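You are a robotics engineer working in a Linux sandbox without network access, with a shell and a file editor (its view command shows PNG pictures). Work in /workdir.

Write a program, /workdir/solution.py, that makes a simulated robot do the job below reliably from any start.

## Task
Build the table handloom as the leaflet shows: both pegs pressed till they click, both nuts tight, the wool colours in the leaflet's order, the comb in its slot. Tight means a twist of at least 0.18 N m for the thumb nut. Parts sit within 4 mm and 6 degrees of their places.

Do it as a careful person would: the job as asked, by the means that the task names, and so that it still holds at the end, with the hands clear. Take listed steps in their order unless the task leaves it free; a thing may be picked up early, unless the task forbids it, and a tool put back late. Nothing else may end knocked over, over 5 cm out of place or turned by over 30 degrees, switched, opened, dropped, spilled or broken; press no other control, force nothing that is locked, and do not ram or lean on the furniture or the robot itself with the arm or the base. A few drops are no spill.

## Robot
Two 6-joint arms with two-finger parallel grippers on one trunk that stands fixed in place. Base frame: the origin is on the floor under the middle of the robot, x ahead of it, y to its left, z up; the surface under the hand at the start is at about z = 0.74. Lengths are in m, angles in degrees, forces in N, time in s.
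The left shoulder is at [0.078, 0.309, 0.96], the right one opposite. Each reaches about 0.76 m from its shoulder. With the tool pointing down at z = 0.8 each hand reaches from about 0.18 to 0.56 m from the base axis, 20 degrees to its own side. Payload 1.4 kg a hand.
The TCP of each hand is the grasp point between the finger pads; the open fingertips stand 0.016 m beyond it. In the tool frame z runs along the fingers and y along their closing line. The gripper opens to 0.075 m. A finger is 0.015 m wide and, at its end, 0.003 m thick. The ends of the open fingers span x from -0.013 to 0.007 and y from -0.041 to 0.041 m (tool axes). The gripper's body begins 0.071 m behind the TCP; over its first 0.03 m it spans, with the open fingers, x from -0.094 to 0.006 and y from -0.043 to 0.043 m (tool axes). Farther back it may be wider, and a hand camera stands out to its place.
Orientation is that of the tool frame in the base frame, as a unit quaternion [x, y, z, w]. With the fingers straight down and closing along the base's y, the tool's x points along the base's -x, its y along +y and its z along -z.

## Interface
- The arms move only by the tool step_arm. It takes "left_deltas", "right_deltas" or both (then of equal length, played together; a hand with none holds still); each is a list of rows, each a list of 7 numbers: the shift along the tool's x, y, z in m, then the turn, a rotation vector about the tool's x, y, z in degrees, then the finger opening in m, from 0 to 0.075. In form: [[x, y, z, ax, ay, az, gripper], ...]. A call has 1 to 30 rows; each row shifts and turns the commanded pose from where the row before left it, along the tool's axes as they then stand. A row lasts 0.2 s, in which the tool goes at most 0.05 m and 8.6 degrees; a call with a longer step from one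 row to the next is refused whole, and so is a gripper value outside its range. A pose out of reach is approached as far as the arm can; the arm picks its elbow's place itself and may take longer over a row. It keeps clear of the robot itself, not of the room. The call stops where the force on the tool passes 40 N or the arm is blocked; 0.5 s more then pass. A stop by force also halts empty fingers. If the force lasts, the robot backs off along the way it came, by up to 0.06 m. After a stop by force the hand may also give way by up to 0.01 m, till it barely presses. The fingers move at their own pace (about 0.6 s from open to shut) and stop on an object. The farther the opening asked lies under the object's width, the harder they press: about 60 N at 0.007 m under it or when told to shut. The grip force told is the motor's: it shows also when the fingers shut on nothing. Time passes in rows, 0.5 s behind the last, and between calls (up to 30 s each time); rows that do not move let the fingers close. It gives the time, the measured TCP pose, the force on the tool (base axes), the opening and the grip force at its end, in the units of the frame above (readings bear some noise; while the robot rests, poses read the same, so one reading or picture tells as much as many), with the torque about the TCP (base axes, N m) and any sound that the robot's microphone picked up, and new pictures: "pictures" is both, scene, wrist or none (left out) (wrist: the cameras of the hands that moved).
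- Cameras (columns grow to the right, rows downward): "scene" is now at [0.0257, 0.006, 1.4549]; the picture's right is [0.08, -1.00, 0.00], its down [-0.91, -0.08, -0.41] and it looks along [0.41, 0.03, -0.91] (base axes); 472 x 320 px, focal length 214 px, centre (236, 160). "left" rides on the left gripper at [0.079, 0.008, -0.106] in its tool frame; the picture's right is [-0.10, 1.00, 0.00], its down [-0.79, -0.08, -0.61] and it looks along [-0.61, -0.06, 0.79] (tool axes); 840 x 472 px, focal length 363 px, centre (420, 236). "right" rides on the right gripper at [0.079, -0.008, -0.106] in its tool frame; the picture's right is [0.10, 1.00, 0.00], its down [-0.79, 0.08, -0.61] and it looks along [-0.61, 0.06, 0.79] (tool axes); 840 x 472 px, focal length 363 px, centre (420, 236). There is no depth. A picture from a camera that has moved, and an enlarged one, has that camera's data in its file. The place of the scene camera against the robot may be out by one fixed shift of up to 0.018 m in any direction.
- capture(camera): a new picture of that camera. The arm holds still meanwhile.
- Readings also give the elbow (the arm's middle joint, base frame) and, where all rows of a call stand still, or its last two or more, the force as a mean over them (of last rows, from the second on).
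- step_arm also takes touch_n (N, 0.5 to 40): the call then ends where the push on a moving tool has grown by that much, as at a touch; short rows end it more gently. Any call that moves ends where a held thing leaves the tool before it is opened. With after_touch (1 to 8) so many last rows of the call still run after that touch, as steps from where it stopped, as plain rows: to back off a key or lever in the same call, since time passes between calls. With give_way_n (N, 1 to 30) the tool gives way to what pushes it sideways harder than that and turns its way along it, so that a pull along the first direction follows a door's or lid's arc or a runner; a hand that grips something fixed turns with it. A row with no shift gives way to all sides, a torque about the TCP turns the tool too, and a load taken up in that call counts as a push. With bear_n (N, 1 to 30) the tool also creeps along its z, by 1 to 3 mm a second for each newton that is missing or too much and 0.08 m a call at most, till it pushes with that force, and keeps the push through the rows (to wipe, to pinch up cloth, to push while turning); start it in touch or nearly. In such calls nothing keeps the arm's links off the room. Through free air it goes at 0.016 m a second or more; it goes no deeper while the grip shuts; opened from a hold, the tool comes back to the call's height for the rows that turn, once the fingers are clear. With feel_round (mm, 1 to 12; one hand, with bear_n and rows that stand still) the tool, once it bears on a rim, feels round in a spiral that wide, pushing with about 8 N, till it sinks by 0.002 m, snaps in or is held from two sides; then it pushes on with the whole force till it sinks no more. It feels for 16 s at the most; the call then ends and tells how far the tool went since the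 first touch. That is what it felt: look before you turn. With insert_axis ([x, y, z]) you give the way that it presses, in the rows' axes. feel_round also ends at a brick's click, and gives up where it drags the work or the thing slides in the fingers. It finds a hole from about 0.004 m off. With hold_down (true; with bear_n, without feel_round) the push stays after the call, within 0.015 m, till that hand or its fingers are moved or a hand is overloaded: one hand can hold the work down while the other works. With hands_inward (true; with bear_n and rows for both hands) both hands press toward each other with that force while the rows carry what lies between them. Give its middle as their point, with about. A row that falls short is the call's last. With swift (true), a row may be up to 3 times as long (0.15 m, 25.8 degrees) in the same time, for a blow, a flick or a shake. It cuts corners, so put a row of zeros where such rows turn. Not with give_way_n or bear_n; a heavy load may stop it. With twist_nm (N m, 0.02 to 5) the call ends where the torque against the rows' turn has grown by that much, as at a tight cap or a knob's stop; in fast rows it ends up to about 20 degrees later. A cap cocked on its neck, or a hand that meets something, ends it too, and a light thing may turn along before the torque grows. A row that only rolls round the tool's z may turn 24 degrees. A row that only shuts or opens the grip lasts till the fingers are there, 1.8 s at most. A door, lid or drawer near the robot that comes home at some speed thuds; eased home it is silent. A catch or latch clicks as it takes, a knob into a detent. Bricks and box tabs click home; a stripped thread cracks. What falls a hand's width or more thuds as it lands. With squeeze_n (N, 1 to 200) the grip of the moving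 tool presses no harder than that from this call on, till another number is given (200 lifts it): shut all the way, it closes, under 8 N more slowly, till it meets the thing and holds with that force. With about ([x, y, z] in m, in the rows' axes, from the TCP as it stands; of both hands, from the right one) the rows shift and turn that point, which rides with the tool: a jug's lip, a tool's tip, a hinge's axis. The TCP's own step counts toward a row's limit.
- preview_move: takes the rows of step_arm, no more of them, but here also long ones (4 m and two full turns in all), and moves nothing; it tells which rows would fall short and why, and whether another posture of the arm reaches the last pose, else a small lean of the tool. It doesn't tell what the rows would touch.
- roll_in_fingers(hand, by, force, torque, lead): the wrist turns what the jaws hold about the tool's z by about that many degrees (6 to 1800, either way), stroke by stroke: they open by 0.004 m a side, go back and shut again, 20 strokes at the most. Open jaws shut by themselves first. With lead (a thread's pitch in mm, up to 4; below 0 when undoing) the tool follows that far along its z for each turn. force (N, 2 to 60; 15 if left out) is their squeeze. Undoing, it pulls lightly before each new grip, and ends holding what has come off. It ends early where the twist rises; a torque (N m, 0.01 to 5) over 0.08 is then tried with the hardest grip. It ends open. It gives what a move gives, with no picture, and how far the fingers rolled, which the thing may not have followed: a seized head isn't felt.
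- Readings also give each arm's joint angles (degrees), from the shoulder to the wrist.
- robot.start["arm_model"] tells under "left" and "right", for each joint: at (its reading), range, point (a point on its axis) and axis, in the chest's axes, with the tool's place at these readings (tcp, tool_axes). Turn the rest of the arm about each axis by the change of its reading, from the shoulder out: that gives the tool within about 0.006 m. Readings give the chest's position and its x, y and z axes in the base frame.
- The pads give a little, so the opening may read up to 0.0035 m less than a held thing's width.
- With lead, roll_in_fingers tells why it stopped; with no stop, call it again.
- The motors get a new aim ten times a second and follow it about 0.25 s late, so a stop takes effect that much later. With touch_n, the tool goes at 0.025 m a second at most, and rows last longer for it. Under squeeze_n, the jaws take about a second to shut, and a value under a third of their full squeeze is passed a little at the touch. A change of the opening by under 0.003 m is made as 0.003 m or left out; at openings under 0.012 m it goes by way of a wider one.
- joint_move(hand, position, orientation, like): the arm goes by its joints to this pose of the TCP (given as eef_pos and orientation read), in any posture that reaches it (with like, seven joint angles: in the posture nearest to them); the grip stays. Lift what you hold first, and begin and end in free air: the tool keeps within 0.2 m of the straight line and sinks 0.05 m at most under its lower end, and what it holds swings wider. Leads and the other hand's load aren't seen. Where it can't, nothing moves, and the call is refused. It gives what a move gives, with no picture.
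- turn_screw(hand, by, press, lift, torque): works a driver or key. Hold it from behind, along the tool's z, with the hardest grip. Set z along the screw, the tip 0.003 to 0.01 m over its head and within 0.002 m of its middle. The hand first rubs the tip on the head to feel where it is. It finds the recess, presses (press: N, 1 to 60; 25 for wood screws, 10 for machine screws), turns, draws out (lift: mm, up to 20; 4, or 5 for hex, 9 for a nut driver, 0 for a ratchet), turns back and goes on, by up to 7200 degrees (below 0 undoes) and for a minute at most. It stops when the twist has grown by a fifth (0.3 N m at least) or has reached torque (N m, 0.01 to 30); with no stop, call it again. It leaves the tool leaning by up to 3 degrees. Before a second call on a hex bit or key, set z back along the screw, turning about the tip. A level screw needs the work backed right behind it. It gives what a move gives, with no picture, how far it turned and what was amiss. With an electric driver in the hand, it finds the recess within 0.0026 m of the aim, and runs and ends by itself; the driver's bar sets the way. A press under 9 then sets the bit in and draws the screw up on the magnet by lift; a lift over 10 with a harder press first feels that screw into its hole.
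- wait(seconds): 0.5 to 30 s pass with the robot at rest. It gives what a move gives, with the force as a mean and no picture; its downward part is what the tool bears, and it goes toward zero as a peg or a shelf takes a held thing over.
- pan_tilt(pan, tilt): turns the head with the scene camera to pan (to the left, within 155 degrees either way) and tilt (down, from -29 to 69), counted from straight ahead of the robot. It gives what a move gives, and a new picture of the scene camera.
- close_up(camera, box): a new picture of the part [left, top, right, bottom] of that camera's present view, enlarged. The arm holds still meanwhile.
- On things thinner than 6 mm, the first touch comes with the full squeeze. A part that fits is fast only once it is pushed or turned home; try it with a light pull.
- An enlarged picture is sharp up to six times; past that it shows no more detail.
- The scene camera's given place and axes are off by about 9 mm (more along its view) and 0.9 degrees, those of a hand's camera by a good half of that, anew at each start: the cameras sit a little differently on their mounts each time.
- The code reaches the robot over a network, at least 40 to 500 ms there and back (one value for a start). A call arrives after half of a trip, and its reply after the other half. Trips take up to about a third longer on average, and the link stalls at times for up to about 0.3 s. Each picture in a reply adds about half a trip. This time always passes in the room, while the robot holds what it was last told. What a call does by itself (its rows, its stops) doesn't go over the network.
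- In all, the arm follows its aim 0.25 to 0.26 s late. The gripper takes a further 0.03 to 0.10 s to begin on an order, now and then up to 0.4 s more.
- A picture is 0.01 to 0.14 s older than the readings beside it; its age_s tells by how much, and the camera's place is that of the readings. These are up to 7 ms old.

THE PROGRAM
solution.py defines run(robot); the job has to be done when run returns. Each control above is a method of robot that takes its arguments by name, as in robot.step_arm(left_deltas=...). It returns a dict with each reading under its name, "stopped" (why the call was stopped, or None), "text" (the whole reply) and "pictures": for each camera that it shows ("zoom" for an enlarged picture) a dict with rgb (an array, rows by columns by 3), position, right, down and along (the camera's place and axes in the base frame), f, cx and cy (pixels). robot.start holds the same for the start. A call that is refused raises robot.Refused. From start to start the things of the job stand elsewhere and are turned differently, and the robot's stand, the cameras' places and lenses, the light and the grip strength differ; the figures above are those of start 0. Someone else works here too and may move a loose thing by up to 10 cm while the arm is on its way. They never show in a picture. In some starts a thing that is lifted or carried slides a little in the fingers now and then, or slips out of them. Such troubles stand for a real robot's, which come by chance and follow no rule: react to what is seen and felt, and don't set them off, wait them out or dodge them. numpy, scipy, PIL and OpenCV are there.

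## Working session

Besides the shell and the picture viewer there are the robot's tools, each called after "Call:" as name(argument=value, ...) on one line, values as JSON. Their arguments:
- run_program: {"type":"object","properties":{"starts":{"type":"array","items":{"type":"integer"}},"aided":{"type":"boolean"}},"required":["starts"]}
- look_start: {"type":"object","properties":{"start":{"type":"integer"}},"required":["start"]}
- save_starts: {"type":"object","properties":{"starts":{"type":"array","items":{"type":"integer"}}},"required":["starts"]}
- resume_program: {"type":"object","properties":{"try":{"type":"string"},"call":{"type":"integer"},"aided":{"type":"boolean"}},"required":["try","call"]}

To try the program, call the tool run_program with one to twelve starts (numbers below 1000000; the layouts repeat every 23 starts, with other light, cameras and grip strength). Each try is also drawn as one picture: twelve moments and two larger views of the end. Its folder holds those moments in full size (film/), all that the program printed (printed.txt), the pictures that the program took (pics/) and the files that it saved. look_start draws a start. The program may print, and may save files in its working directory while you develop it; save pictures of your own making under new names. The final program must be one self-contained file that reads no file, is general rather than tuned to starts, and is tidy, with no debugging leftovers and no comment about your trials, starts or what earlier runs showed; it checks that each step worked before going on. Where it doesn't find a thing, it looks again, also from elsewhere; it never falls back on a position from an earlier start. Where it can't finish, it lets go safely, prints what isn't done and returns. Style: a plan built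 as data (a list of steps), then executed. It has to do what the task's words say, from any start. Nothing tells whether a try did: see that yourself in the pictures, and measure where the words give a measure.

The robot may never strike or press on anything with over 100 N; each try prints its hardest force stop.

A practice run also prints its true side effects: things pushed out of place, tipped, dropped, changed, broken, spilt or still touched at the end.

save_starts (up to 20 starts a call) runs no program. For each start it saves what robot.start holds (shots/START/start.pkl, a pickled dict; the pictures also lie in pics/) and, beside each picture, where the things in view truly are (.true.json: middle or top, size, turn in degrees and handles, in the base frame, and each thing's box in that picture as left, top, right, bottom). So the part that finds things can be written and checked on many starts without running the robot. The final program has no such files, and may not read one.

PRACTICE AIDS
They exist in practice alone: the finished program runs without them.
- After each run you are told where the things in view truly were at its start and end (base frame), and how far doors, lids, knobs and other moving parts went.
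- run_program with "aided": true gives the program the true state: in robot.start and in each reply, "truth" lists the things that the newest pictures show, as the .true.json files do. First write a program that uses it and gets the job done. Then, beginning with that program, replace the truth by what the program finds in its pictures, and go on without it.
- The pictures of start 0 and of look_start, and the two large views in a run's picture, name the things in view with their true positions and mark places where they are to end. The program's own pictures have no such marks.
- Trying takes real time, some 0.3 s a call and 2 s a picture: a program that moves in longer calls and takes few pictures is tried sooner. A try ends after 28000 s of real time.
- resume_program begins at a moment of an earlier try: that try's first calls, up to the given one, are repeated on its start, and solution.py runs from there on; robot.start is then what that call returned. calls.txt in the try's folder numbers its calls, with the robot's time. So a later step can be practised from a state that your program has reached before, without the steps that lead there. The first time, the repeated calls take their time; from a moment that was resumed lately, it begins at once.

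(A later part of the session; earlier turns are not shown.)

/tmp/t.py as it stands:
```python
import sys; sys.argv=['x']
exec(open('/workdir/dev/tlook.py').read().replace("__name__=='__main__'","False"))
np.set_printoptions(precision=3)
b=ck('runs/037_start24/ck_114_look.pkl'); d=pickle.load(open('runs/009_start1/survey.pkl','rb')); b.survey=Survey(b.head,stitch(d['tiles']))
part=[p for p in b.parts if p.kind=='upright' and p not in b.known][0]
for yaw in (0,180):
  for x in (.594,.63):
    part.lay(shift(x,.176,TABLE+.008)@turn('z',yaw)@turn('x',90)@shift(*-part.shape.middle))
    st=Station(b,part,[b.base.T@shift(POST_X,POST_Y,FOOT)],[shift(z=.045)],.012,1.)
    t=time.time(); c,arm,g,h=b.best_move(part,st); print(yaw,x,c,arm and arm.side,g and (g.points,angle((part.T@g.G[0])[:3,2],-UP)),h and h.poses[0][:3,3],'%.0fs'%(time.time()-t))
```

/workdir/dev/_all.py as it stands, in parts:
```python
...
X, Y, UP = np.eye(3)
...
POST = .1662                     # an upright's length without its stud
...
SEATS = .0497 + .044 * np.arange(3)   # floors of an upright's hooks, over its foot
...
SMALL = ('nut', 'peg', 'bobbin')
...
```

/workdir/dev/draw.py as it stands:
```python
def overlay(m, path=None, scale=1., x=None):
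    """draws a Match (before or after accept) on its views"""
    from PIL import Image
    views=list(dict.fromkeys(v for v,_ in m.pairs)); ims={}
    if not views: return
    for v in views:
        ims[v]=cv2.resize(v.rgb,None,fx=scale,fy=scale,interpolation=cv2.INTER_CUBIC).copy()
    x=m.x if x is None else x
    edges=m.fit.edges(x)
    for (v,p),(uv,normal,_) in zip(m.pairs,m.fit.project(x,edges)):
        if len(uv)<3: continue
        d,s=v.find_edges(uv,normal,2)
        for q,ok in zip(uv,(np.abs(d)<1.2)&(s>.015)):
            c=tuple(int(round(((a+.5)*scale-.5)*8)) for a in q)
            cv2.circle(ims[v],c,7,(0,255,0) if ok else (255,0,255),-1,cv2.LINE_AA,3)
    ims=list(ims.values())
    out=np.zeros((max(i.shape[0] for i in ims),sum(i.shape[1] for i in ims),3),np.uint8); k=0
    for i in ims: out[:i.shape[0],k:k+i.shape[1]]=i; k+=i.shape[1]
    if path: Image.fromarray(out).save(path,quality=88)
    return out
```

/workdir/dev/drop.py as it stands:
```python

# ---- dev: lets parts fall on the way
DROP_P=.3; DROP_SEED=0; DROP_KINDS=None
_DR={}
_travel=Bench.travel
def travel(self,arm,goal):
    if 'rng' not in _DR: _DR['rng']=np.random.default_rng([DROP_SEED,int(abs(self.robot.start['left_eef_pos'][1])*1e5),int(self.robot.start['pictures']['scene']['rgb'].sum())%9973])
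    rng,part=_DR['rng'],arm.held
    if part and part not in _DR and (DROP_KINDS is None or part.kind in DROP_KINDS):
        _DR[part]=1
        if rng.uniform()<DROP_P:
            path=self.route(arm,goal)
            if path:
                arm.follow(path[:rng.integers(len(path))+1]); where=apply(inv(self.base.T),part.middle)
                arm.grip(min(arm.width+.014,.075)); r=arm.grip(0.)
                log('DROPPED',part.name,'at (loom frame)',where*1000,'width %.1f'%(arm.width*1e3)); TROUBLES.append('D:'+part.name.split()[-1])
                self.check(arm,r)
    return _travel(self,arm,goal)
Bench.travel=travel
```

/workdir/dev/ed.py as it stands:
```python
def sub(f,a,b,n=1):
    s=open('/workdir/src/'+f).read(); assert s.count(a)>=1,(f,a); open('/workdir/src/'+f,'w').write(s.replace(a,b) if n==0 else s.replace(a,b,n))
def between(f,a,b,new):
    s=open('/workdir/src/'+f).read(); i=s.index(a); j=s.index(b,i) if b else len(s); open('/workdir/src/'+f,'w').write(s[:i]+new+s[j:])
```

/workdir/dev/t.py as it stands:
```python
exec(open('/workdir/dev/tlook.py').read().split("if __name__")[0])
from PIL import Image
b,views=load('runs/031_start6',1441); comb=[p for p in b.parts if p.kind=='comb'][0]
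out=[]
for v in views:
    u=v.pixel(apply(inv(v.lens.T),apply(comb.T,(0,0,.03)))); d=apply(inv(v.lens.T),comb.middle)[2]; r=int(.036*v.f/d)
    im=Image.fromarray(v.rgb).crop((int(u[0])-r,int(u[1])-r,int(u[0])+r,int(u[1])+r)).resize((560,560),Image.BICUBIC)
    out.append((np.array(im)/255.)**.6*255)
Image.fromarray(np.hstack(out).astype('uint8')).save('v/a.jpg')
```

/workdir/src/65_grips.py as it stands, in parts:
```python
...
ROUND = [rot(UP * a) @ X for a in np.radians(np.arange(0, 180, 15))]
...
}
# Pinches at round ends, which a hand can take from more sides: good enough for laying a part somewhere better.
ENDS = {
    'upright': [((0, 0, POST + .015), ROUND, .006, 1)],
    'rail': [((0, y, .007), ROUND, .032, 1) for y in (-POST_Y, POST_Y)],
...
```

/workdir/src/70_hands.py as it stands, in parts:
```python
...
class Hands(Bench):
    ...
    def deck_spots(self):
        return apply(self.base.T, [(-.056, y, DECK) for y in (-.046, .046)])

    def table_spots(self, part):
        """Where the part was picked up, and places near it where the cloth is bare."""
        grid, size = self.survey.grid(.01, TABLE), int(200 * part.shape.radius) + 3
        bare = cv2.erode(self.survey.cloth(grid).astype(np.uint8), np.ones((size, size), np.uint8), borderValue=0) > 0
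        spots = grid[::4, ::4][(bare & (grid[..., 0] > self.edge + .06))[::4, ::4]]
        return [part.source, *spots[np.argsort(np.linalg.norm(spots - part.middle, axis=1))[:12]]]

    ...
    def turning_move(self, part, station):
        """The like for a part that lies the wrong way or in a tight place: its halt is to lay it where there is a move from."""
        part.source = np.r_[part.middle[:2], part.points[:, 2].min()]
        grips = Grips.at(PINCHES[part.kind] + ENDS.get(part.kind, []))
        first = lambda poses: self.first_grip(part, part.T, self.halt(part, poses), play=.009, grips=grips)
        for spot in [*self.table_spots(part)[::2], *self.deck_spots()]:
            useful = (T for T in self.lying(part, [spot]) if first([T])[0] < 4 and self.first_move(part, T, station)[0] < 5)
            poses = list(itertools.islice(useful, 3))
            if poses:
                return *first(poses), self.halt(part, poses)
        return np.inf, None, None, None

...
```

```bash
cd /workdir && python - <<'EOF'
exec(open('/workdir/dev/ed.py').read())
sub('65_grips.py',"""# Pinches at round ends, which a hand can take from more sides: good enough for laying a part somewhere better.
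ENDS = {
    'upright': [((0, 0, POST + .015), ROUND, .006, 1)],""","""# Pinches at ends and hooks, which a hand can take from more sides: good enough for laying a part somewhere better.
ENDS = {
    'upright': [((0, 0, POST + .015), ROUND, .006, 1.5), ((-.037, 0, SEATS[1] + .003), [UP], .0208, .5)],""")
sub('70_hands.py',"""        for spot in [*self.table_spots(part)[::2], *self.deck_spots()]:""","""        for spot in [*self.table_spots(part)[::2], *self.deck_spots()[:2 * (part.kind in SMALL)]]:""")
EOF
sed -i 's/h.poses\[0\]\[:3,3\]/apply(h.poses[0],part.shape.middle)/' /tmp/t.py; python /tmp/t.py
```

```text
0 0.594 1.188804415766122 left (array([[-0.037,  0.   ,  0.097]]), 30.00000000000003) [0.594 0.176 0.748] 1s
0 0.63 inf None None None 1s
180 0.594 1.9134518778758904 left (array([[0.   , 0.   , 0.181]]), 15.000000000000018) [0.594 0.176 0.748] 1s
180 0.63 inf None None None 1s
```

```bash
cd /workdir && cat dev/build.py && python dev/build.py dev/full.py dev/drop.py && python -c "
import ast;ast.parse(open('solution.py').read())"
```

```text
"""usage: build.py [checkpoint.pkl] [extra dev files...]  -> solution.py"""
import glob,sys,base64,zlib
src=''.join(open(f).read() for f in sorted(glob.glob('/workdir/src/*.py')))
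args=sys.argv[1:]
if args:
    ck=[a for a in args if a.endswith('.pkl')]
    src+='\nCHECKPOINT=%r\n'%(base64.b64encode(zlib.compress(open(ck[0],'rb').read())).decode() if ck else '')
    for f in ['/workdir/dev/draw.py','/workdir/dev/hooks.py']+[a for a in args if a.endswith('.py')]: src+='\n'+open(f).read()
open('/workdir/solution.py','w').write(src.rstrip()+'\n')
compile(src,'solution.py','exec')
```

Call:
run_program(starts=[24,26,32,27,34,46], aided=true)

```text
start 24: the program ran to its end; ended at 320 s after 185 calls; force stops 0; side effects: none; picture: runs/039_start24/film.png
truly, at the start (base frame, m): loom base middle [0.526, 0.107, 0.767], turned -63.0 degrees; warp beam middle [0.465, -0.117, 0.757], turned -1.0 degrees; red heddle rod middle [0.464, -0.163, 0.754], turned -1.0 degrees; warp beam middle [0.463, -0.21, 0.757], turned -1.0 degrees; loom upright middle [0.551, 0.519, 0.754], turned -86.0 degrees; loom upright middle [0.55, 0.431, 0.754], turned -86.0 degrees; bobbin rail middle [0.513, 0.335, 0.766], turned -1.0 degrees; red wool bobbin middle [0.566, -0.266, 0.764], turned -91.0 degrees; blue wool bobbin middle [0.406, -0.263, 0.764], turned -91.0 degrees; cream wool bobbin middle [0.485, -0.325, 0.764], turned -91.0 degrees; green wool bobbin middle [0.565, -0.327, 0.764], turned -91.0 degrees; yellow wool bobbin middle [0.405, -0.323, 0.764], turned -91.0 degrees; black wool bobbin middle [0.486, -0.264, 0.764], turned -91.0 degrees; small beating comb middle [0.384, 0.427, 0.755], turned 179.0 degrees; warping peg middle [0.326, -0.261, 0.77], turned -91.0 degrees; thumb nut middle [0.37, 0.53, 0.755], turned -91.0 degrees
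truly, at the end (base frame, m): loom base middle [0.38, 0.072, 0.767], turned -92.0 degrees; warp beam middle [0.465, -0.117, 0.757], turned -1.0 degrees; red heddle rod middle [0.464, -0.163, 0.754], turned -1.0 degrees; warp beam middle [0.463, -0.21, 0.757], turned -1.0 degrees; loom upright middle [0.551, 0.519, 0.754], turned -86.0 degrees; loom upright middle [0.653, 0.076, 0.748], turned -164.0 degrees; bobbin rail middle [0.513, 0.335, 0.766], turned -1.0 degrees; red wool bobbin middle [0.566, -0.266, 0.764], turned -91.0 degrees; blue wool bobbin middle [0.406, -0.263, 0.764], turned -91.0 degrees; cream wool bobbin middle [0.485, -0.325, 0.764], turned -91.0 degrees; green wool bobbin middle [0.565, -0.327, 0.764], turned -91.0 degrees; yellow wool bobbin middle [0.405, -0.323, 0.764], turned -91.0 degrees; black wool bobbin middle [0.486, -0.264, 0.764], turned -91.0 degrees; small beating comb middle [0.384, 0.427, 0.755], turned 179.0 degrees; warping peg middle [0.326, -0.261, 0.77], turned -91.0 degrees; thumb nut middle [0.37, 0.53, 0.755], turned -91.0 degrees
Stopped at 3 ('stand_upright', 1) no hand can bring the upright to its place
calls 185 real 305 troubles ['D:upright', '83 upright?', '123 no hand can bring upright to its place', '133 no hand can bring upright to its place', '143 no hand can bring upright to its place', '153 no hand can bring upright to its place', '163 no hand can bring upright to its place', '173 no hand can bring upright to its place']

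start 26: the program ran to its end; ended at 2991 s after 1826 calls; force stops 0; side effects: none; picture: runs/039_start26/film.png
truly, at the start (base frame, m): loom base middle [0.61, 0.033, 0.767], turned -93.0 degrees; warp beam middle [0.507, -0.206, 0.757], turned 2.0 degrees; red heddle rod middle [0.509, -0.252, 0.754], turned 2.0 degrees; warp beam middle [0.511, -0.299, 0.757], turned 2.0 degrees; loom upright middle [0.576, 0.426, 0.754], turned -88.0 degrees; loom upright middle [0.574, 0.338, 0.754], turned -88.0 degrees; bobbin rail middle [0.535, 0.243, 0.766], turned -2.0 degrees; red wool bobbin middle [0.618, -0.348, 0.764], turned -88.0 degrees; blue wool bobbin middle [0.458, -0.355, 0.764], turned -88.0 degrees; cream wool bobbin middle [0.54, -0.412, 0.764], turned -88.0 degrees; green wool bobbin middle [0.62, -0.408, 0.764], turned -88.0 degrees; yellow wool bobbin middle [0.46, -0.415, 0.764], turned -88.0 degrees; black wool bobbin middle [0.538, -0.351, 0.764], turned -88.0 degrees; small beating comb middle [0.407, 0.337, 0.755], turned 178.0 degrees; warping peg middle [0.378, -0.358, 0.77], turned -88.0 degrees; thumb nut middle [0.396, 0.44, 0.755], turned -92.0 degrees
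truly, at the end (base frame, m): loom base middle [0.4, -0.008, 0.767], turned -90.0 degrees; warp beam middle [0.407, -0.007, 0.801], turned 90.0 degrees; red heddle rod middle [0.408, -0.008, 0.845], turned 90.0 degrees; warp beam middle [0.407, -0.009, 0.889], turned 90.0 degrees; loom upright middle [0.421, -0.117, 0.843], turned -90.0 degrees; loom upright middle [0.421, 0.102, 0.843], turned -91.0 degrees; bobbin rail middle [0.435, -0.008, 0.932], turned -90.0 degrees; red wool bobbin middle [0.435, 0.059, 0.944], turned -12.0 degrees; blue wool bobbin middle [0.434, 0.032, 0.944], turned 76.0 degrees; cream wool bobbin middle [0.519, -0.115, 0.758], turned -26.0 degrees; green wool bobbin middle [0.435, -0.022, 0.944], turned 24.0 degrees; yellow wool bobbin middle [0.434, -0.049, 0.944], turned -112.0 degrees; black wool bobbin middle [0.434, 0.005, 0.944], turned 3.0 degrees; small beating comb middle [0.407, 0.337, 0.755], turned 178.0 degrees; warping peg middle [0.34, 0.078, 0.8], turned -27.0 degrees; thumb nut middle [0.434, -0.117, 0.935], turned -150.0 degrees
Stopped at 20 ('set_bobbin', 'black', 5) the black bobbin is not where it was
calls 1826 real 2169 troubles ['D:bobbin', '1061 cream bobbin?', '1141 black bobbin?', 'D:bobbin', '1277 yellow bobbin?', '1402 black bobbin?', '1477 black bobbin?', '1539 black bobbin?', '1596 black bobbin?', '1653 black bobbin?', '1710 black bobbin?', '1767 black bobbin?']

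start 32: the program ran to its end; ended at 2184 s after 1434 calls; force stops 0; side effects: none; picture: runs/039_start32/film.png
truly, at the start (base frame, m): loom base middle [0.542, 0.082, 0.767], turned -87.0 degrees; warp beam middle [0.49, -0.174, 0.757], turned 0.0 degrees; red heddle rod middle [0.49, -0.22, 0.754], turned 0.0 degrees; warp beam middle [0.491, -0.267, 0.757], turned 0.0 degrees; loom upright middle [0.521, 0.462, 0.754], turned -86.0 degrees; loom upright middle [0.521, 0.374, 0.754], turned -86.0 degrees; bobbin rail middle [0.485, 0.277, 0.766], turned 0.0 degrees; red wool bobbin middle [0.596, -0.32, 0.764], turned -90.0 degrees; blue wool bobbin middle [0.436, -0.321, 0.764], turned -90.0 degrees; cream wool bobbin middle [0.516, -0.381, 0.764], turned -90.0 degrees; green wool bobbin middle [0.596, -0.381, 0.764], turned -90.0 degrees; yellow wool bobbin middle [0.436, -0.381, 0.764], turned -90.0 degrees; black wool bobbin middle [0.516, -0.321, 0.764], turned -90.0 degrees; small beating comb middle [0.355, 0.368, 0.755], turned 180.0 degrees; warping peg middle [0.356, -0.321, 0.77], turned -90.0 degrees; thumb nut middle [0.34, 0.471, 0.755], turned -90.0 degrees
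truly, at the end (base frame, m): loom base middle [0.384, 0.012, 0.767], turned -92.0 degrees; warp beam middle [0.392, 0.011, 0.801], turned 88.0 degrees; red heddle rod middle [0.391, 0.01, 0.845], turned 88.0 degrees; warp beam middle [0.392, 0.01, 0.889], turned 88.0 degrees; loom upright middle [0.402, -0.099, 0.843], turned -92.0 degrees; loom upright middle [0.41, 0.121, 0.843], turned -93.0 degrees; bobbin rail middle [0.418, 0.01, 0.932], turned -92.0 degrees; red wool bobbin middle [0.42, 0.078, 0.944], turned -25.0 degrees; blue wool bobbin middle [0.42, 0.051, 0.944], turned 19.0 degrees; cream wool bobbin middle [0.516, -0.381, 0.764], turned -90.0 degrees; green wool bobbin middle [0.596, -0.381, 0.764], turned -90.0 degrees; yellow wool bobbin middle [0.436, -0.381, 0.764], turned -90.0 degrees; black wool bobbin middle [0.516, -0.321, 0.764], turned -90.0 degrees; small beating comb middle [0.355, 0.368, 0.755], turned 180.0 degrees; warping peg middle [0.327, 0.099, 0.8], turned -32.0 degrees; thumb nut middle [0.423, 0.12, 0.935], turned -106.0 degrees
Stopped at 16 ('set_bobbin', 'blue', 1) the blue bobbin is not where it was
calls 1434 real 1555 troubles ['D:bobbin', '1060 blue bobbin?', '1120 blue bobbin?', '1172 blue bobbin?', '1224 blue bobbin?', '1276 blue bobbin?', '1328 blue bobbin?', '1380 blue bobbin?']

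start 27: the program ran to its end; ended at 1458 s after 958 calls; force stops 0; side effects: loom beam1 on the floor; picture: runs/039_start27/film.png
truly, at the start (base frame, m): loom base middle [0.582, 0.041, 0.767], turned -84.0 degrees; warp beam middle [0.483, -0.166, 0.757], turned 2.0 degrees; red heddle rod middle [0.484, -0.212, 0.754], turned 2.0 degrees; warp beam middle [0.486, -0.259, 0.757], turned 2.0 degrees; loom upright middle [0.549, 0.469, 0.754], turned -99.0 degrees; loom upright middle [0.529, 0.383, 0.754], turned -99.0 degrees; bobbin rail middle [0.473, 0.297, 0.766], turned -13.0 degrees; red wool bobbin middle [0.593, -0.308, 0.764], turned -88.0 degrees; blue wool bobbin middle [0.434, -0.315, 0.764], turned -88.0 degrees; cream wool bobbin middle [0.516, -0.372, 0.764], turned -88.0 degrees; yellow wool bobbin middle [0.436, -0.375, 0.764], turned -88.0 degrees; black wool bobbin middle [0.513, -0.311, 0.764], turned -88.0 degrees; small beating comb middle [0.366, 0.415, 0.755], turned 167.0 degrees; warping peg middle [0.354, -0.318, 0.77], turned -88.0 degrees; thumb nut middle [0.374, 0.518, 0.755], turned -103.0 degrees; warping peg middle [0.356, -0.378, 0.77], turned -88.0 degrees
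truly, at the end (base frame, m): loom base middle [0.366, 0.02, 0.767], turned -90.0 degrees; warp beam middle [0.373, 0.02, 0.801], turned 90.0 degrees; red heddle rod middle [0.372, 0.021, 0.845], turned 90.0 degrees; loom upright middle [0.386, -0.088, 0.843], turned -90.0 degrees; loom upright middle [0.385, 0.13, 0.843], turned -90.0 degrees; bobbin rail middle [0.473, 0.297, 0.766], turned -13.0 degrees; red wool bobbin middle [0.613, -0.239, 0.764], turned -85.0 degrees; blue wool bobbin middle [0.434, -0.315, 0.764], turned -88.0 degrees; cream wool bobbin middle [0.516, -0.372, 0.764], turned -88.0 degrees; green wool bobbin middle [0.596, -0.369, 0.764], turned -88.0 degrees; yellow wool bobbin middle [0.436, -0.375, 0.764], turned -88.0 degrees; black wool bobbin middle [0.513, -0.311, 0.764], turned -88.0 degrees; small beating comb middle [0.366, 0.415, 0.755], turned 167.0 degrees; warping peg middle [0.306, 0.105, 0.8], turned -12.0 degrees; thumb nut middle [0.374, 0.518, 0.755], turned -103.0 degrees; warping peg middle [0.307, -0.065, 0.8], turned 78.0 degrees
Stopped at 9 ('hang_rod', 'beam', 2) the beam is not where it was
calls 958 real 1167 troubles ['D:beam', '364 beam?', 'D:beam', '523 beam?', '591 beam?', '654 beam?', '692 beam?', '771 beam?', '804 beam?', '886 beam?']

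start 34: the program ran to its end; ended at 2627 s after 1696 calls; force stops 0; side effects: none; picture: runs/039_start34/film.png
truly, at the start (base frame, m): loom base middle [0.637, 0.07, 0.767], turned -75.0 degrees; warp beam middle [0.503, -0.149, 0.757], turned 3.0 degrees; red heddle rod middle [0.506, -0.196, 0.754], turned 3.0 degrees; warp beam middle [0.509, -0.242, 0.757], turned 3.0 degrees; loom upright middle [0.595, 0.473, 0.754], turned -86.0 degrees; loom upright middle [0.595, 0.384, 0.754], turned -86.0 degrees; bobbin rail middle [0.559, 0.288, 0.766], turned 0.0 degrees; red wool bobbin middle [0.617, -0.29, 0.764], turned -87.0 degrees; blue wool bobbin middle [0.457, -0.299, 0.764], turned -87.0 degrees; cream wool bobbin middle [0.541, -0.355, 0.764], turned -87.0 degrees; green wool bobbin middle [0.621, -0.35, 0.764], turned -87.0 degrees; yellow wool bobbin middle [0.461, -0.359, 0.764], turned -87.0 degrees; black wool bobbin middle [0.537, -0.294, 0.764], turned -87.0 degrees; small beating comb middle [0.429, 0.379, 0.755], turned 180.0 degrees; warping peg middle [0.377, -0.304, 0.77], turned -87.0 degrees; thumb nut middle [0.414, 0.482, 0.755], turned -90.0 degrees
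truly, at the end (base frame, m): loom base middle [0.398, 0.034, 0.767], turned -91.0 degrees; warp beam middle [0.405, 0.033, 0.801], turned 89.0 degrees; red heddle rod middle [0.406, 0.034, 0.845], turned 89.0 degrees; warp beam middle [0.405, 0.034, 0.889], turned 89.0 degrees; loom upright middle [0.417, -0.076, 0.843], turned -92.0 degrees; loom upright middle [0.421, 0.144, 0.843], turned -92.0 degrees; bobbin rail middle [0.433, 0.034, 0.932], turned -91.0 degrees; red wool bobbin middle [0.434, 0.101, 0.944], turned -14.0 degrees; blue wool bobbin middle [0.433, 0.074, 0.944], turned -4.0 degrees; cream wool bobbin middle [0.433, 0.047, 0.944], turned 77.0 degrees; green wool bobbin middle [0.433, 0.02, 0.944], turned 31.0 degrees; yellow wool bobbin middle [0.432, -0.007, 0.944], turned 142.0 degrees; black wool bobbin middle [0.431, -0.034, 0.944], turned 30.0 degrees; small beating comb middle [0.335, 0.036, 0.79], turned 89.0 degrees; warping peg middle [0.34, 0.12, 0.8], turned 2.0 degrees; thumb nut middle [0.43, -0.077, 0.935], turned -166.0 degrees
calls 1696 real 2081 troubles ['D:upright', '170 upright?', 'D:beam', '544 beam?', '682 comb?', 'D:nut', '900 nut?', '925 left hand has no free way', 'D:bobbin', '1234 blue bobbin?', 'D:bobbin', '1450 yellow bobbin?']

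start 46: the program ran to its end; ended at 2226 s after 1585 calls; force stops 0; side effects: none; picture: runs/039_start46/film.png
truly, at the start (base frame, m): loom base middle [0.548, 0.055, 0.767], turned -99.0 degrees; warp beam middle [0.501, -0.165, 0.757], turned -1.0 degrees; red heddle rod middle [0.501, -0.212, 0.754], turned -1.0 degrees; warp beam middle [0.5, -0.258, 0.757], turned -1.0 degrees; loom upright middle [0.547, 0.465, 0.754], turned -93.0 degrees; loom upright middle [0.537, 0.377, 0.754], turned -93.0 degrees; bobbin rail middle [0.489, 0.286, 0.766], turned -7.0 degrees; red wool bobbin middle [0.604, -0.314, 0.764], turned -91.0 degrees; blue wool bobbin middle [0.444, -0.311, 0.764], turned -91.0 degrees; cream wool bobbin middle [0.523, -0.373, 0.764], turned -91.0 degrees; green wool bobbin middle [0.603, -0.374, 0.764], turned -91.0 degrees; yellow wool bobbin middle [0.443, -0.372, 0.764], turned -91.0 degrees; black wool bobbin middle [0.524, -0.312, 0.764], turned -91.0 degrees; small beating comb middle [0.371, 0.392, 0.755], turned 173.0 degrees; warping peg middle [0.364, -0.31, 0.77], turned -91.0 degrees; thumb nut middle [0.369, 0.496, 0.755], turned -97.0 degrees
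truly, at the end (base frame, m): loom base middle [0.367, 0.024, 0.767], turned -91.0 degrees; warp beam middle [0.375, 0.024, 0.801], turned 89.0 degrees; red heddle rod middle [0.374, 0.024, 0.845], turned 90.0 degrees; warp beam middle [0.375, 0.024, 0.889], turned 89.0 degrees; loom upright middle [0.387, -0.085, 0.843], turned -91.0 degrees; loom upright middle [0.389, 0.134, 0.843], turned -91.0 degrees; bobbin rail middle [0.402, 0.024, 0.932], turned -90.0 degrees; red wool bobbin middle [0.403, 0.091, 0.944], turned -25.0 degrees; blue wool bobbin middle [0.402, 0.065, 0.944], turned -65.0 degrees; cream wool bobbin middle [0.402, 0.038, 0.944], turned -22.0 degrees; green wool bobbin middle [0.401, 0.01, 0.944], turned 21.0 degrees; yellow wool bobbin middle [0.402, -0.017, 0.944], turned 7.0 degrees; black wool bobbin middle [0.401, -0.043, 0.944], turned 78.0 degrees; small beating comb middle [0.305, 0.025, 0.789], turned -91.0 degrees; warping peg middle [0.308, 0.11, 0.8], turned -31.0 degrees; thumb nut middle [0.403, 0.133, 0.935], turned 113.0 degrees
calls 1585 real 1829 troubles ['D:nut', '790 nut?', 'D:bobbin', '1105 blue bobbin?', 'D:bobbin', '1327 yellow bobbin?', 'D:bobbin', '1421 black bobbin?']
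```

```bash
cd /workdir && grep -E 'STEP|confirm|!!!|examine|DROPPED|BARRED|recovered|pinch|set_down' runs/039_start26/log.txt | awk -F'[][]' '$2>1000 && $2<1480' | cut -c1-260
```

```text
[1003]    pinch right blue bobbin tilt 40 width 21.2 of 22.0
[1040]    confirm ('bobbin', 1) True [-0.2 -0.1 -0.4 -0.1 -0.1 -0. ]
[1040] ##### STEP 17 ('set_bobbin', 'cream', 2)
[1055]    pinch right cream bobbin tilt 39 width 22.0 of 22.0
[1061] DROPPED cream bobbin at (loom frame) [ 117.1 -108.3  203.2] width 0.0
[1061] !!! TROUBLE Missing('the cream bobbin is not where it was') check:1479 <- travel:2512 <- placing:1968 <- __enter__:141 <- set_bobbin:2137
[1077]    examine cream bobbin [((596, -407, 756), (0, 1, 0)), ((647, -389, 756), (0, 1, 0))]
[1083]    examined cream bobbin None
[1083]    examine cream bobbin [((521, -352, 745), (0, 0, 1))]
[1088]    examined cream bobbin (array([ 546.1, -343.3,  765.4]), array([-0.1,  0. , 10. ]))
[1088] recovered; unknown: []
[1099]    pinch right cream bobbin tilt 40 width 22.0 of 22.0
[1136]    confirm ('bobbin', 2) True [-0.  -0.1 -0.4 -0.   0.  -0. ]
[1136] ##### STEP 18 ('set_bobbin', 'green', 3)
[1141] !!! TROUBLE Missing('the black bobbin is not where it was') reach:1651 <- take:1671 <- pick:1682 <- fetch:1852 <- placing:1965
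[1184]    examine black bobbin [((503, -90, 756), (0, 1, 0)), ((472, -102, 786), (0, 1, 0)), ((462, -109, 786), (0, 1, 0)), ((466, -102, 786), (0, 1, 0))]
[1190]    examined black bobbin None
[1203]    examine black bobbin [((613, -547, 745), (0, 0, 1))]
[1208]    examined black bobbin None
[1211] recovered; unknown: ['black bobbin']
[1223]    pinch right green bobbin tilt 40 width 21.2 of 22.0
[1259]    confirm ('bobbin', 3) True [ 0.1  0.  -0.2  0.2 -0.1 -0.1]
[1259] ##### STEP 19 ('set_bobbin', 'yellow', 4)
[1271]    pinch right yellow bobbin tilt 40 width 20.5 of 22.0
[1277] DROPPED yellow bobbin at (loom frame) [  98.6 -284.1  161.6] width 0.0
[1277] !!! TROUBLE Missing('the yellow bobbin is not where it was') check:1479 <- travel:2512 <- placing:1968 <- __enter__:141 <- set_bobbin:2137
[1292]    examine yellow bobbin [((509, -273, 756), (0, 1, 0)), ((516, -238, 756), (0, 1, 0)), ((504, -247, 745), (0, 0, 1))]
[1297]    examined yellow bobbin (array([ 511.6, -255.4,  758.4]), array([-0., 10.,  0.]))
[1325]    examine black bobbin [((463, -127, 786), (0, 1, 0)), ((462, -100, 786), (0, 1, 0)), ((463, -102, 786), (0, 1, 0))]
[1330]    examined black bobbin None
[1345] recovered; unknown: ['black bobbin']
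[1358]    pinch right yellow bobbin tilt 29 width 20.2 of 22.0
[1402]    confirm ('bobbin', 4) True [-0.4 -0.1 -0.2  0.1 -0.4 -0. ]
[1402] ##### STEP 20 ('set_bobbin', 'black', 5)
[1402] !!! TROUBLE Missing('the black bobbin is not where it was') loose:1954 <- set_bobbin:2135 <- carry_out:2280
[1445]    examine black bobbin [((473, -102, 786), (0, 1, 0)), ((471, -100, 786), (0, 1, 0)), ((482, -98, 786), (0, 1, 0))]
[1450]    examined black bobbin None
[1457]    examine black bobbin [((582, 255, 756), (0, 1, 0))]
[1462]    examined black bobbin None
[1469]    examine black bobbin [((615, -546, 745), (0, 0, 1))]
[1474]    examined black bobbin None
[1477] recovered; unknown: ['black bobbin']
[1477] !!! TROUBLE Missing('the black bobbin is not where it was') loose:1954 <- set_bobbin:2135 <- carry_out:2280
```

```bash
cd /workdir && cat src/50_world.py src/30_vision.py src/35_node.py
```

```text
# ---------------------------------------------------------------- cameras and parts

class Lens(Node):
    """A camera, on an arm or on the head."""

    def __init__(self, robot, name, picture, arm=None):
        self.robot, self.name, self.parent, self.frame = robot, name, arm, View(picture)
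        self.rel = inv(arm.read) @ self.frame.T if arm else self.frame.T
        self.root = np.kron(np.eye(2), self.rel[:3, :3]) @ (spread((3, 3.5, 6), .3) if arm else spread((12, 12, 22), .9))

    def learn(self, root, x, cov):
        super().learn(root, x, cov)
        self.root = root @ np.linalg.cholesky(cov)

    def window(self, points, margin):
        """The box of the picture round these points, or None if that is nearly all of it."""
        uv, size = self.frame.pixel(apply(inv(self.T), points)), self.frame.size
        depth = max(apply(inv(self.T), points)[:, 2].min(), .05)
        share = max(((np.ptp(uv, axis=0) + 2 * margin * self.frame.f / depth) / size).max(), 1 / (3 if self.parent else 6))
        corner = np.clip((uv.min(0) + uv.max(0) - size * share) / 2, 0, size * (1 - share))
        return [float(v) for v in (*corner, *(corner + size * share))] if share < .8 else None

    def shows(self, view, part):
        P = apply(inv(self.T), part.points)
        return (view.inside(view.pixel(P), -20) & (P[:, 2] > .02) & (P[:, 2] < (.45 if self.parent else 2))).any()

    def picture(self, box=None):
        if box is None:
            return self.robot.capture(camera=self.name)['pictures'][self.name]
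        return self.robot.close_up(camera=self.name, box=box)['pictures']['zoom']

    def view(self, points=None, margin=.02):
        view = View(self.picture(None if points is None else self.window(points, margin)))
        view.lens = self
        return view


class Part(Node):
    def __init__(self, kind, colour=None, shape=None):
        self.kind, self.colour, self.shape, self.fitted = kind, colour or kind, shape or SHAPES[kind], False
        self.name = f'{colour} {kind}' if colour else kind
        self.leeway = None   # how far it may have moved unseen, as a spread

    def put(self, parent, T, mm, degrees, pivot=None):
        """Notes that the part is at T, on this parent; the spreads count along the parent's axes."""
        self.parent, self.rel = parent, T if parent is None else inv(parent.T) @ T
        self.root = spread(mm, degrees, self.rel[:3, 3] - (self.rel[:3, 3] if pivot is None else pivot))
        self.leeway = 3 * self.root

    def lay(self, T, mm=2., degrees=1.5, tilt=.2):
        self.put(None, T, (mm, mm, mm / 2), (tilt, tilt, degrees), apply(T, self.shape.middle))
        self.leeway = np.c_[spread((12, 12, 0), (0, 0, 4), T[:3, 3] - self.middle), self.lengthwise(.035)]

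    def lengthwise(self, size):
        """A spread along a rod or the rail: a shift that way hardly shows, except at the ends."""
        return np.r_[self.rel[:3, 1] * size * (self.kind in ('beam', 'heddle', 'rail')), 0, 0, 0]

    def lose(self):
        self.parent, self.rel, self.fitted = None, None, False

    @property
    def carrier(self):
        first = self.line()[0]
        return first if isinstance(first, Arm) else None

    @property
    def middle(self):
        return apply(self.T, self.shape.middle)

    @property
    def points(self):
        return apply(self.T, self.shape.skin)


class Match:
    """Parts fitted to views, together with all that they and the cameras ride on."""

    def __init__(self, pairs, screens=None, reaches=None):
        self.pairs = pairs
        self.nodes = list(dict.fromkeys(n for view, part in self.pairs for n in view.lens.line() + part.line()))
        self.roots = [node.doubt() for node in self.nodes]
        self.ends = np.cumsum([0] + [root.shape[1] for root in self.roots])
        self.rels, self.screens = [node.rel for node in self.nodes], screens
        self.x, self.cov, self.quality = np.zeros(self.ends[-1]), np.eye(self.ends[-1]), []
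        if self.pairs:
            sights = [(view, part.shape, part.carrier) for view, part in self.pairs]
            self.fit = Fit(sights, self.place, self.ends[-1], screens and self.blockers)
            self.x, self.cov, self.quality = self.fit.refine(self.x, reaches) if reaches else self.fit.solve()

    def poses(self, x):
        out = {None: np.eye(4)}
        for node, rel, root, a, b in zip(self.nodes, self.rels, self.roots, self.ends, self.ends[1:]):
            out[node] = out[node.parent] @ (nudge(rel, root @ x[a:b]) if x[a:b].any() else rel)
        return out

    def place(self, x):
        poses = self.poses(x)
        back = {view.lens: inv(poses[view.lens]) for view, _ in self.pairs}
        return [back[view.lens] @ poses[part] for view, part in self.pairs]

    def blockers(self, x):
        poses, lists = self.poses(x), {}
        for lens in {view.lens for view, _ in self.pairs}:
            back = inv(poses[lens])
            lists[lens] = [(node, (shape, back @ (poses[node] if node in poses else node.T) @ T, margin))
                           for node, shape, T, margin in self.screens(lens)]
        return [[entry for node, entry in lists[view.lens] if node is not part] for view, part in self.pairs]

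    def share(self, part, lens=None):
        """The number of the part's edge points that should show, and the share of them that do."""
        found = [q for (view, p), q in zip(self.pairs, self.quality) if p is part and lens in (None, view.lens)]
        count = sum(n for n, _ in found)
        return count, sum(n * share for n, share in found) / max(count, 1)

    def doubts(self, part):
        return any(p is part and count >= 20 and share < .82 for (_, p), (count, share) in zip(self.pairs, self.quality))

    def sees(self, part, lens=None):
        count, share = self.share(part, lens)
        return count >= 20 and share > .5

    def misses(self, part, below, lens=None):
        count, share = self.share(part, lens)
        return count >= 40 and share < below

    def seek(self, part):
        """Tries whether the part suits the pictures better a little way off. If so, it is noted there."""
        poses, rng = self.poses(self.x), np.random.default_rng(0)
        sights = [(view, inv(poses[view.lens]) @ poses[part.parent], P, D) for (view, p), (P, D, _) in
                  zip(self.pairs, self.fit.edges(self.x, -30)) if p is part and len(P) > 10]
        rel, root = inv(poses[part.parent]) @ poses[part], part.leeway
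        if not sights:
            return False

        def scores(draws, blur):
            e = draws @ root.T
            R = Rotation.from_rotvec(e[:, 3:]).as_matrix() @ rel[:3, :3]
            total = -.006 * (draws ** 2).sum(1)
            for view, T, P, D in sights:
                some = slice(None, None, len(P) // 100 + 1)
                C = (T[:3, :3] @ R @ P[some].T).transpose(0, 2, 1) + apply(T, rel[:3, 3] + e[:, :3])[:, None]
                normal = image_normals(apply(T @ rel, P[some]), D[some] @ (T @ rel)[:3, :3].T)
                total = total + view.edge_scores(view.pixel(C), normal, blur).mean(1)
            return total

        draws = rng.normal(size=(2500, root.shape[1]))
        for blur, scatter in ((3., .15), (1.5, .05)):
            best = draws[np.argsort(-scores(draws, blur))[:25]]
            draws = np.repeat(best, 30, 0) + rng.normal(size=(750, root.shape[1])) * scatter
        draws[0] = 0
        final = scores(draws, 1.5)
        better = final.max() > 1.06 * final[0] + .01
        if better:
            part.rel = nudge(rel, root @ draws[final.argmax()])
        return better

    def accept(self):
        for node, root, a, b in zip(self.nodes, self.roots, self.ends, self.ends[1:]):
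            node.learn(root, self.x[a:b], self.cov[a:b, a:b])
        return self


# ---------------------------------------------------------------- pictures

class View:
    """One picture with its camera."""

    def __init__(self, picture):
        self.rgb = picture['rgb']
        axes = np.array([picture[k] for k in ('right', 'down', 'along')], float).T
        self.T = pose(Rotation.from_matrix(axes).as_matrix(), picture['position'])
        self.f, self.c = picture['f'], np.array([picture['cx'], picture['cy']]) - .5
        self.size = np.array(self.rgb.shape[1::-1])
        self.cache = {}

    def pixel(self, P):
        """Where points in the camera's frame show."""
        P = np.asarray(P)
        return self.c + self.f * P[..., :2] / np.maximum(P[..., 2:], .005)

    def inside(self, uv, border=3):
        return ((uv > border) & (uv < self.size - 1 - border)).all(-1)

    def tones(self, blur):
        """Brightness and two colour differences, the colours stressed so that shadows count for less."""
        if blur not in self.cache:
            mix = np.array([[1 / 3, 1 / 3, 1 / 3], [1.6, 0, -1.6], [-1.2, 2.4, -1.2]], np.float32)
            self.cache[blur] = cv2.transform(cv2.GaussianBlur(self.rgb.astype(np.float32), (0, 0), blur), mix)
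        return self.cache[blur]

    def slopes(self, blur):
        """Each pixel's edge as a vector with twice the edge's angle and a length of up to one."""
        if ('slopes', blur) not in self.cache:
            tones = self.tones(blur)
            light = cv2.GaussianBlur(tones[..., 0], (0, 0), 2 * blur) + 14
            gx, gy = (cv2.Sobel(tones, cv2.CV_32F, *d, ksize=3, scale=1 / 8) for d in ((1, 0), (0, 1)))
            xx, yy, xy = (np.einsum('ijk,ijk->ij', a, b) for a, b in ((gx, gx), (gy, gy), (gx, gy)))
            slope = np.sqrt(xx + yy + 1e-9)
            weight = 1 / (slope + light * np.float32(.05 / blur)) / slope
            self.cache['slopes', blur] = np.dstack([(xx - yy) * weight, 2 * xy * weight])
        return self.cache['slopes', blur]

    @staticmethod
    def sample(image, uv):
        flat = uv.reshape(-1, uv.shape[-2], 2).astype(np.float32)
        out = [cv2.remap(image, flat[i:i + 30000], None, cv2.INTER_LINEAR, borderMode=cv2.BORDER_REPLICATE)
               for i in range(0, len(flat), 30000)]
        return np.concatenate(out).reshape(*uv.shape[:-1], -1)

    def edge_scores(self, uv, normal, blur):
        """How well points lie on edges of the picture that have their normals: from -1 to 1."""
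        m, nx, ny = self.sample(self.slopes(blur), uv), normal[..., 0], normal[..., 1]
        return (m[..., 0] * (nx * nx - ny * ny) + m[..., 1] * 2 * nx * ny) * self.inside(uv)

    def find_edges(self, uv, normal, reach):
        """The way along each normal to the likeliest edge in the picture, and that edge's strength."""
        step = max(.5, reach / 12)
        s = np.arange(-int(reach / step) - 2, int(reach / step) + 3) * step
        along = normal[:, ::-1] * [1, -1]
        line = uv[:, None] + s[None, :, None] * normal[:, None]
        image = self.tones(.8 if reach < 9 else 1.5)
        profile = sum(self.sample(image, line + k * along[:, None]) for k in (-2, -1, 0, 1, 2)) / 5
        g = np.linalg.norm(profile[:, 2:] - profile[:, :-2], axis=2) / (2 * step) / (profile[..., :1].mean(1) + 14)
        s, mid, before, after = s[2:-2], g[:, 1:-1], g[:, :-2], g[:, 2:]
        merit = (mid >= before) * (mid > after) * mid / (mid + .06) * np.exp(-1.2 * (s / reach) ** 2)
        i, k = np.arange(len(uv)), merit.argmax(1)
        m, a, b = mid[i, k], before[i, k], after[i, k]
        offset = s[k] + step * np.clip(.5 * (b - a) / np.maximum(2 * m - a - b, 1e-9), -.5, .5)
        return offset, np.where(merit[i, k] > 0, m, 0)


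def stitch(tiles):
    """One picture made of enlargements of the same view."""
    f = tiles[0]['f']
    spans = np.array([[(np.array(c) - (t['cx'], t['cy'])) * f / t['f'] for c in ((0, 0), t['rgb'].shape[1::-1])] for t in tiles])
    low = spans[:, 0].min(0)
    size = tuple(int(n) for n in spans[:, 1].max(0) - low)
    total, weight = np.zeros((size[1], size[0], 3), np.float32), np.zeros((size[1], size[0], 1), np.float32)
    for t, (corner, _) in zip(tiles, spans):
        k = f / t['f']
        M = np.c_[k * np.eye(2), corner - low + (k - 1) / 2]
        total += cv2.warpAffine(t['rgb'].astype(np.float32), M, size)
        weight += cv2.warpAffine(np.ones(t['rgb'].shape[:2], np.float32), M, size)[..., None]
    return dict(tiles[0], rgb=(total / np.maximum(weight, 1e-3)).astype(np.uint8), cx=-low[0], cy=-low[1])


def image_normals(P, D):
    """Normals, in the picture, of edges through P along D (camera frame)."""
    d = D[..., :2] - P[..., :2] * D[..., 2:] / np.maximum(P[..., 2:], .005)
    return unit(d[..., ::-1] * [1, -1])


class Fit:
    """Finds the unknowns x, in units of their prior spread, at which shapes' edges meet the pictures' edges.

    sights lists (view, shape, group); the shapes of a group are expected to be off by about the same way.
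    place(x) gives each sight's pose in its camera's frame.
    blockers(x) gives, for each sight, a list of (shape, pose in the camera's frame, margin) that may hide it.
    """

    def __init__(self, sights, place, size, blockers=None):
        self.sights, self.place, self.size, self.blockers = sights, place, size, blockers

    def edges(self, x, border=3):
        """For each sight, the edge points that should show."""
        out = []
        blockers = self.blockers(x) if self.blockers else [[]] * len(self.sights)
        for (view, shape, _), T, others in zip(self.sights, self.place(x), blockers):
            P, D, W = shape.outline(inv(T)[:3, 3])
            C = apply(T, P)
            keep = view.inside(view.pixel(C), border) & (C[:, 2] > .02)
            C -= .003 * unit(C)   # what a part rests on does not hide it
            for other, U, margin in others:
                if keep.any():
                    V = inv(U)
                    keep[keep] = ~other.hides(apply(V, C[keep]), V[:3, 3], margin)
            out.append((P[keep], D[keep], W[keep]))
        return out

    def project(self, x, edges):
        """For each sight: pixels, normals and how the pixels move with x."""
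        poses = np.array(self.place(x))
        change = np.array([np.array(self.place(x + 1e-3 * e)) - poses for e in np.eye(self.size)])[:, :, :3] * 1e3
        out = []
        for i, ((view, _, _), T, (P, D, _)) in enumerate(zip(self.sights, poses, edges)):
            C = apply(T, P)
            C[:, 2] = np.maximum(C[:, 2], .005)
            dC = (change[:, i] @ np.c_[P, np.ones(len(P))].T).T
            J = view.f / C[:, 2, None, None] * (dC[:, :2] - (C[:, :2] / C[:, 2:])[..., None] * dC[:, 2:])
            out.append((view.pixel(C), image_normals(C, D @ T[:3, :3].T), J))
        return out

    def step(self, x, A, weight, d, scales, noise):
        dx = np.zeros(self.size)
        for scale in scales:
            k = weight / (1 + ((d - A @ dx) / scale) ** 2) ** 2 / noise ** 2
            H = A.T @ (A * k[:, None]) + np.eye(self.size)
            dx = np.linalg.solve(H, A.T @ (k * d) - x)
        return x + dx, np.linalg.inv(H)

    def starts(self, count):
        """Places to begin from: for each group, then for its halves, the shift that suits its edges best is sought."""
        zero = np.zeros(self.size)
        found = self.project(zero, self.edges(zero, -15))
        groups = {}
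        for (view, _, group), entry in zip(self.sights, found):
            groups.setdefault((group, view), []).append(entry)
        groups = [(view, *(np.concatenate(a) for a in zip(*entries))) for (_, view), entries in groups.items()]
        for view, uv, normal, J in list(groups):
            if len(uv) > 60 and np.ptp(uv, axis=0).max() > 200:
                along = uv[:, np.ptp(uv, axis=0).argmax()]
                groups += [(view, uv[k], normal[k], J[k]) for k in (along < along.mean(), along >= along.mean())]
        beams = [(0., zero, np.eye(self.size))]
        for view, uv, normal, J in groups:
            if len(uv) < 12:
                continue
            every = len(uv) // 200 + 1
            uv, normal, J = uv[::every], normal[::every], J[::every]
            grown = []
            for merit, x, cov in beams:
                M = J.mean(0)
                spread = M @ cov @ M.T + 4 * np.eye(2)
                span = min(3.5 * np.sqrt(np.linalg.eigvalsh(spread)[1]), 160)
                blur = 1.5 if span < 25 else 2.5 if span < 70 else 4.
                ticks = np.arange(-int(span / blur), int(span / blur) + 1) * blur
                grid = np.stack(np.meshgrid(ticks, ticks), -1)
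                score = view.edge_scores(uv + J @ x + grid[:, :, None], normal, blur).mean(-1)
                score = score - .012 * np.einsum('...i,ij,...j', grid, np.linalg.inv(spread), grid)
                score = score.astype(np.float32)
                peaks = np.argwhere(score >= cv2.dilate(score, np.ones((3, 3))))
                gain = cov @ M.T @ np.linalg.inv(spread)
                for i, j in sorted(peaks, key=lambda p: -score[tuple(p)])[:count]:
                    grown.append((merit + score[i, j] * min(1, len(uv) / 60), x + gain @ grid[i, j], cov - gain @ M @ cov))
            beams = sorted(grown, key=lambda b: -b[0])[:count]
        return [x for _, x, _ in beams]

    def refine(self, x, reaches=(12, 8, 5, 3, 2, 2)):
        """Returns x, its covariance and, for each sight, the number of edge points and the share that matched."""
        for turn_, reach in enumerate(reaches):
            if turn_ % 2 == 0:
                edges = self.edges(x)
            rows, weights, offsets, quality = [np.zeros((0, self.size))], [[]], [[]], []
            for (view, _, _), (_, _, W), (uv, normal, J) in zip(self.sights, edges, self.project(x, edges)):
                if len(uv) < 3:
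                    quality.append((0, 0.))
                    continue
                d, strength = view.find_edges(uv, normal, reach)
                rows.append(np.einsum('pi,pik->pk', normal, J))
                weights.append(W * strength / (strength + .03) * (strength > .008) * min(1, 60 / len(uv)))
                offsets.append(d)
                quality.append((len(uv), float(np.mean((np.abs(d) < 1.2) & (strength > .015)))))
            x, cov = self.step(x, np.vstack(rows), np.concatenate(weights), np.concatenate(offsets),
                               np.array([1, .6, .4, .3]) * reach, .5 + .15 * reach)
        return x, cov, quality

    def solve(self, count=3, enough=.8):
        best = None
        for start in self.starts(count):
            x, cov, quality = self.refine(start)
            weights = np.array([min(n, 80) for n, _ in quality]) + 1e-9
            merit = weights @ [share for _, share in quality] / weights.sum() - .001 * x @ x
            if best is None or merit > best[0]:
                best = merit, x, cov, quality
            if merit > enough:
                break
        return best[1:]


# ---------------------------------------------------------------- what is where

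def spread(mm, degrees, lever=(0, 0, 0)):
    """A square root of a pose's covariance; the turns are about a point that lies the lever behind its origin."""
    M = np.eye(6)
    M[:3, 3:] = -skew(lever)
    sizes = np.r_[np.ones(3) * mm / 1000, np.radians(np.ones(3) * degrees)]
    return (M * sizes)[:, sizes > 0]


class Node:
    """Something with a pose (rel) on a parent, or in the room if it has none, and a doubt about that pose."""

    parent, rel, root = None, None, np.zeros((6, 0))

    @property
    def T(self):
        return self.rel if self.parent is None else self.parent.T @ self.rel

    def line(self):
        return (self.parent.line() if self.parent else []) + [self]

    def doubt(self):
        return self.root

    def learn(self, root, x, cov):
        self.rel = nudge(self.rel, root @ x)
```

```bash
cd /workdir && for d in runs/0[1-3]*; do if [ -f $d/log.txt ] && ! grep -q DROPPED $d/log.txt; then grep -H 'TROUBLE Missing' $d/log.txt | grep -E 'check:' | cut -c1-200 | head -3; fi; done; ls runs | wc -l
```

```text
runs/028_start6/log.txt:[378] !!! TROUBLE Missing('the beam is not where it was') check:1359 <- travel:1353 <- placing:1823 <- __enter__:141 <- hang_rod:1965
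runs/028_start6/log.txt:[631] !!! TROUBLE Missing('the nut is not where it was') check:1359 <- travel:1353 <- placing:1823 <- __enter__:141 <- set_nut:1983
runs/031_start6/log.txt:[587] !!! TROUBLE Missing('the nut is not where it was') check:1442 <- travel:1436 <- placing:1908 <- __enter__:141 <- set_nut:2070
runs/031_start8/log.txt:[87] !!! TROUBLE Missing('the upright is not where it was') check:1442 <- travel:1436 <- hand_over:1698 <- fetch:1809 <- placing:1905
94
```

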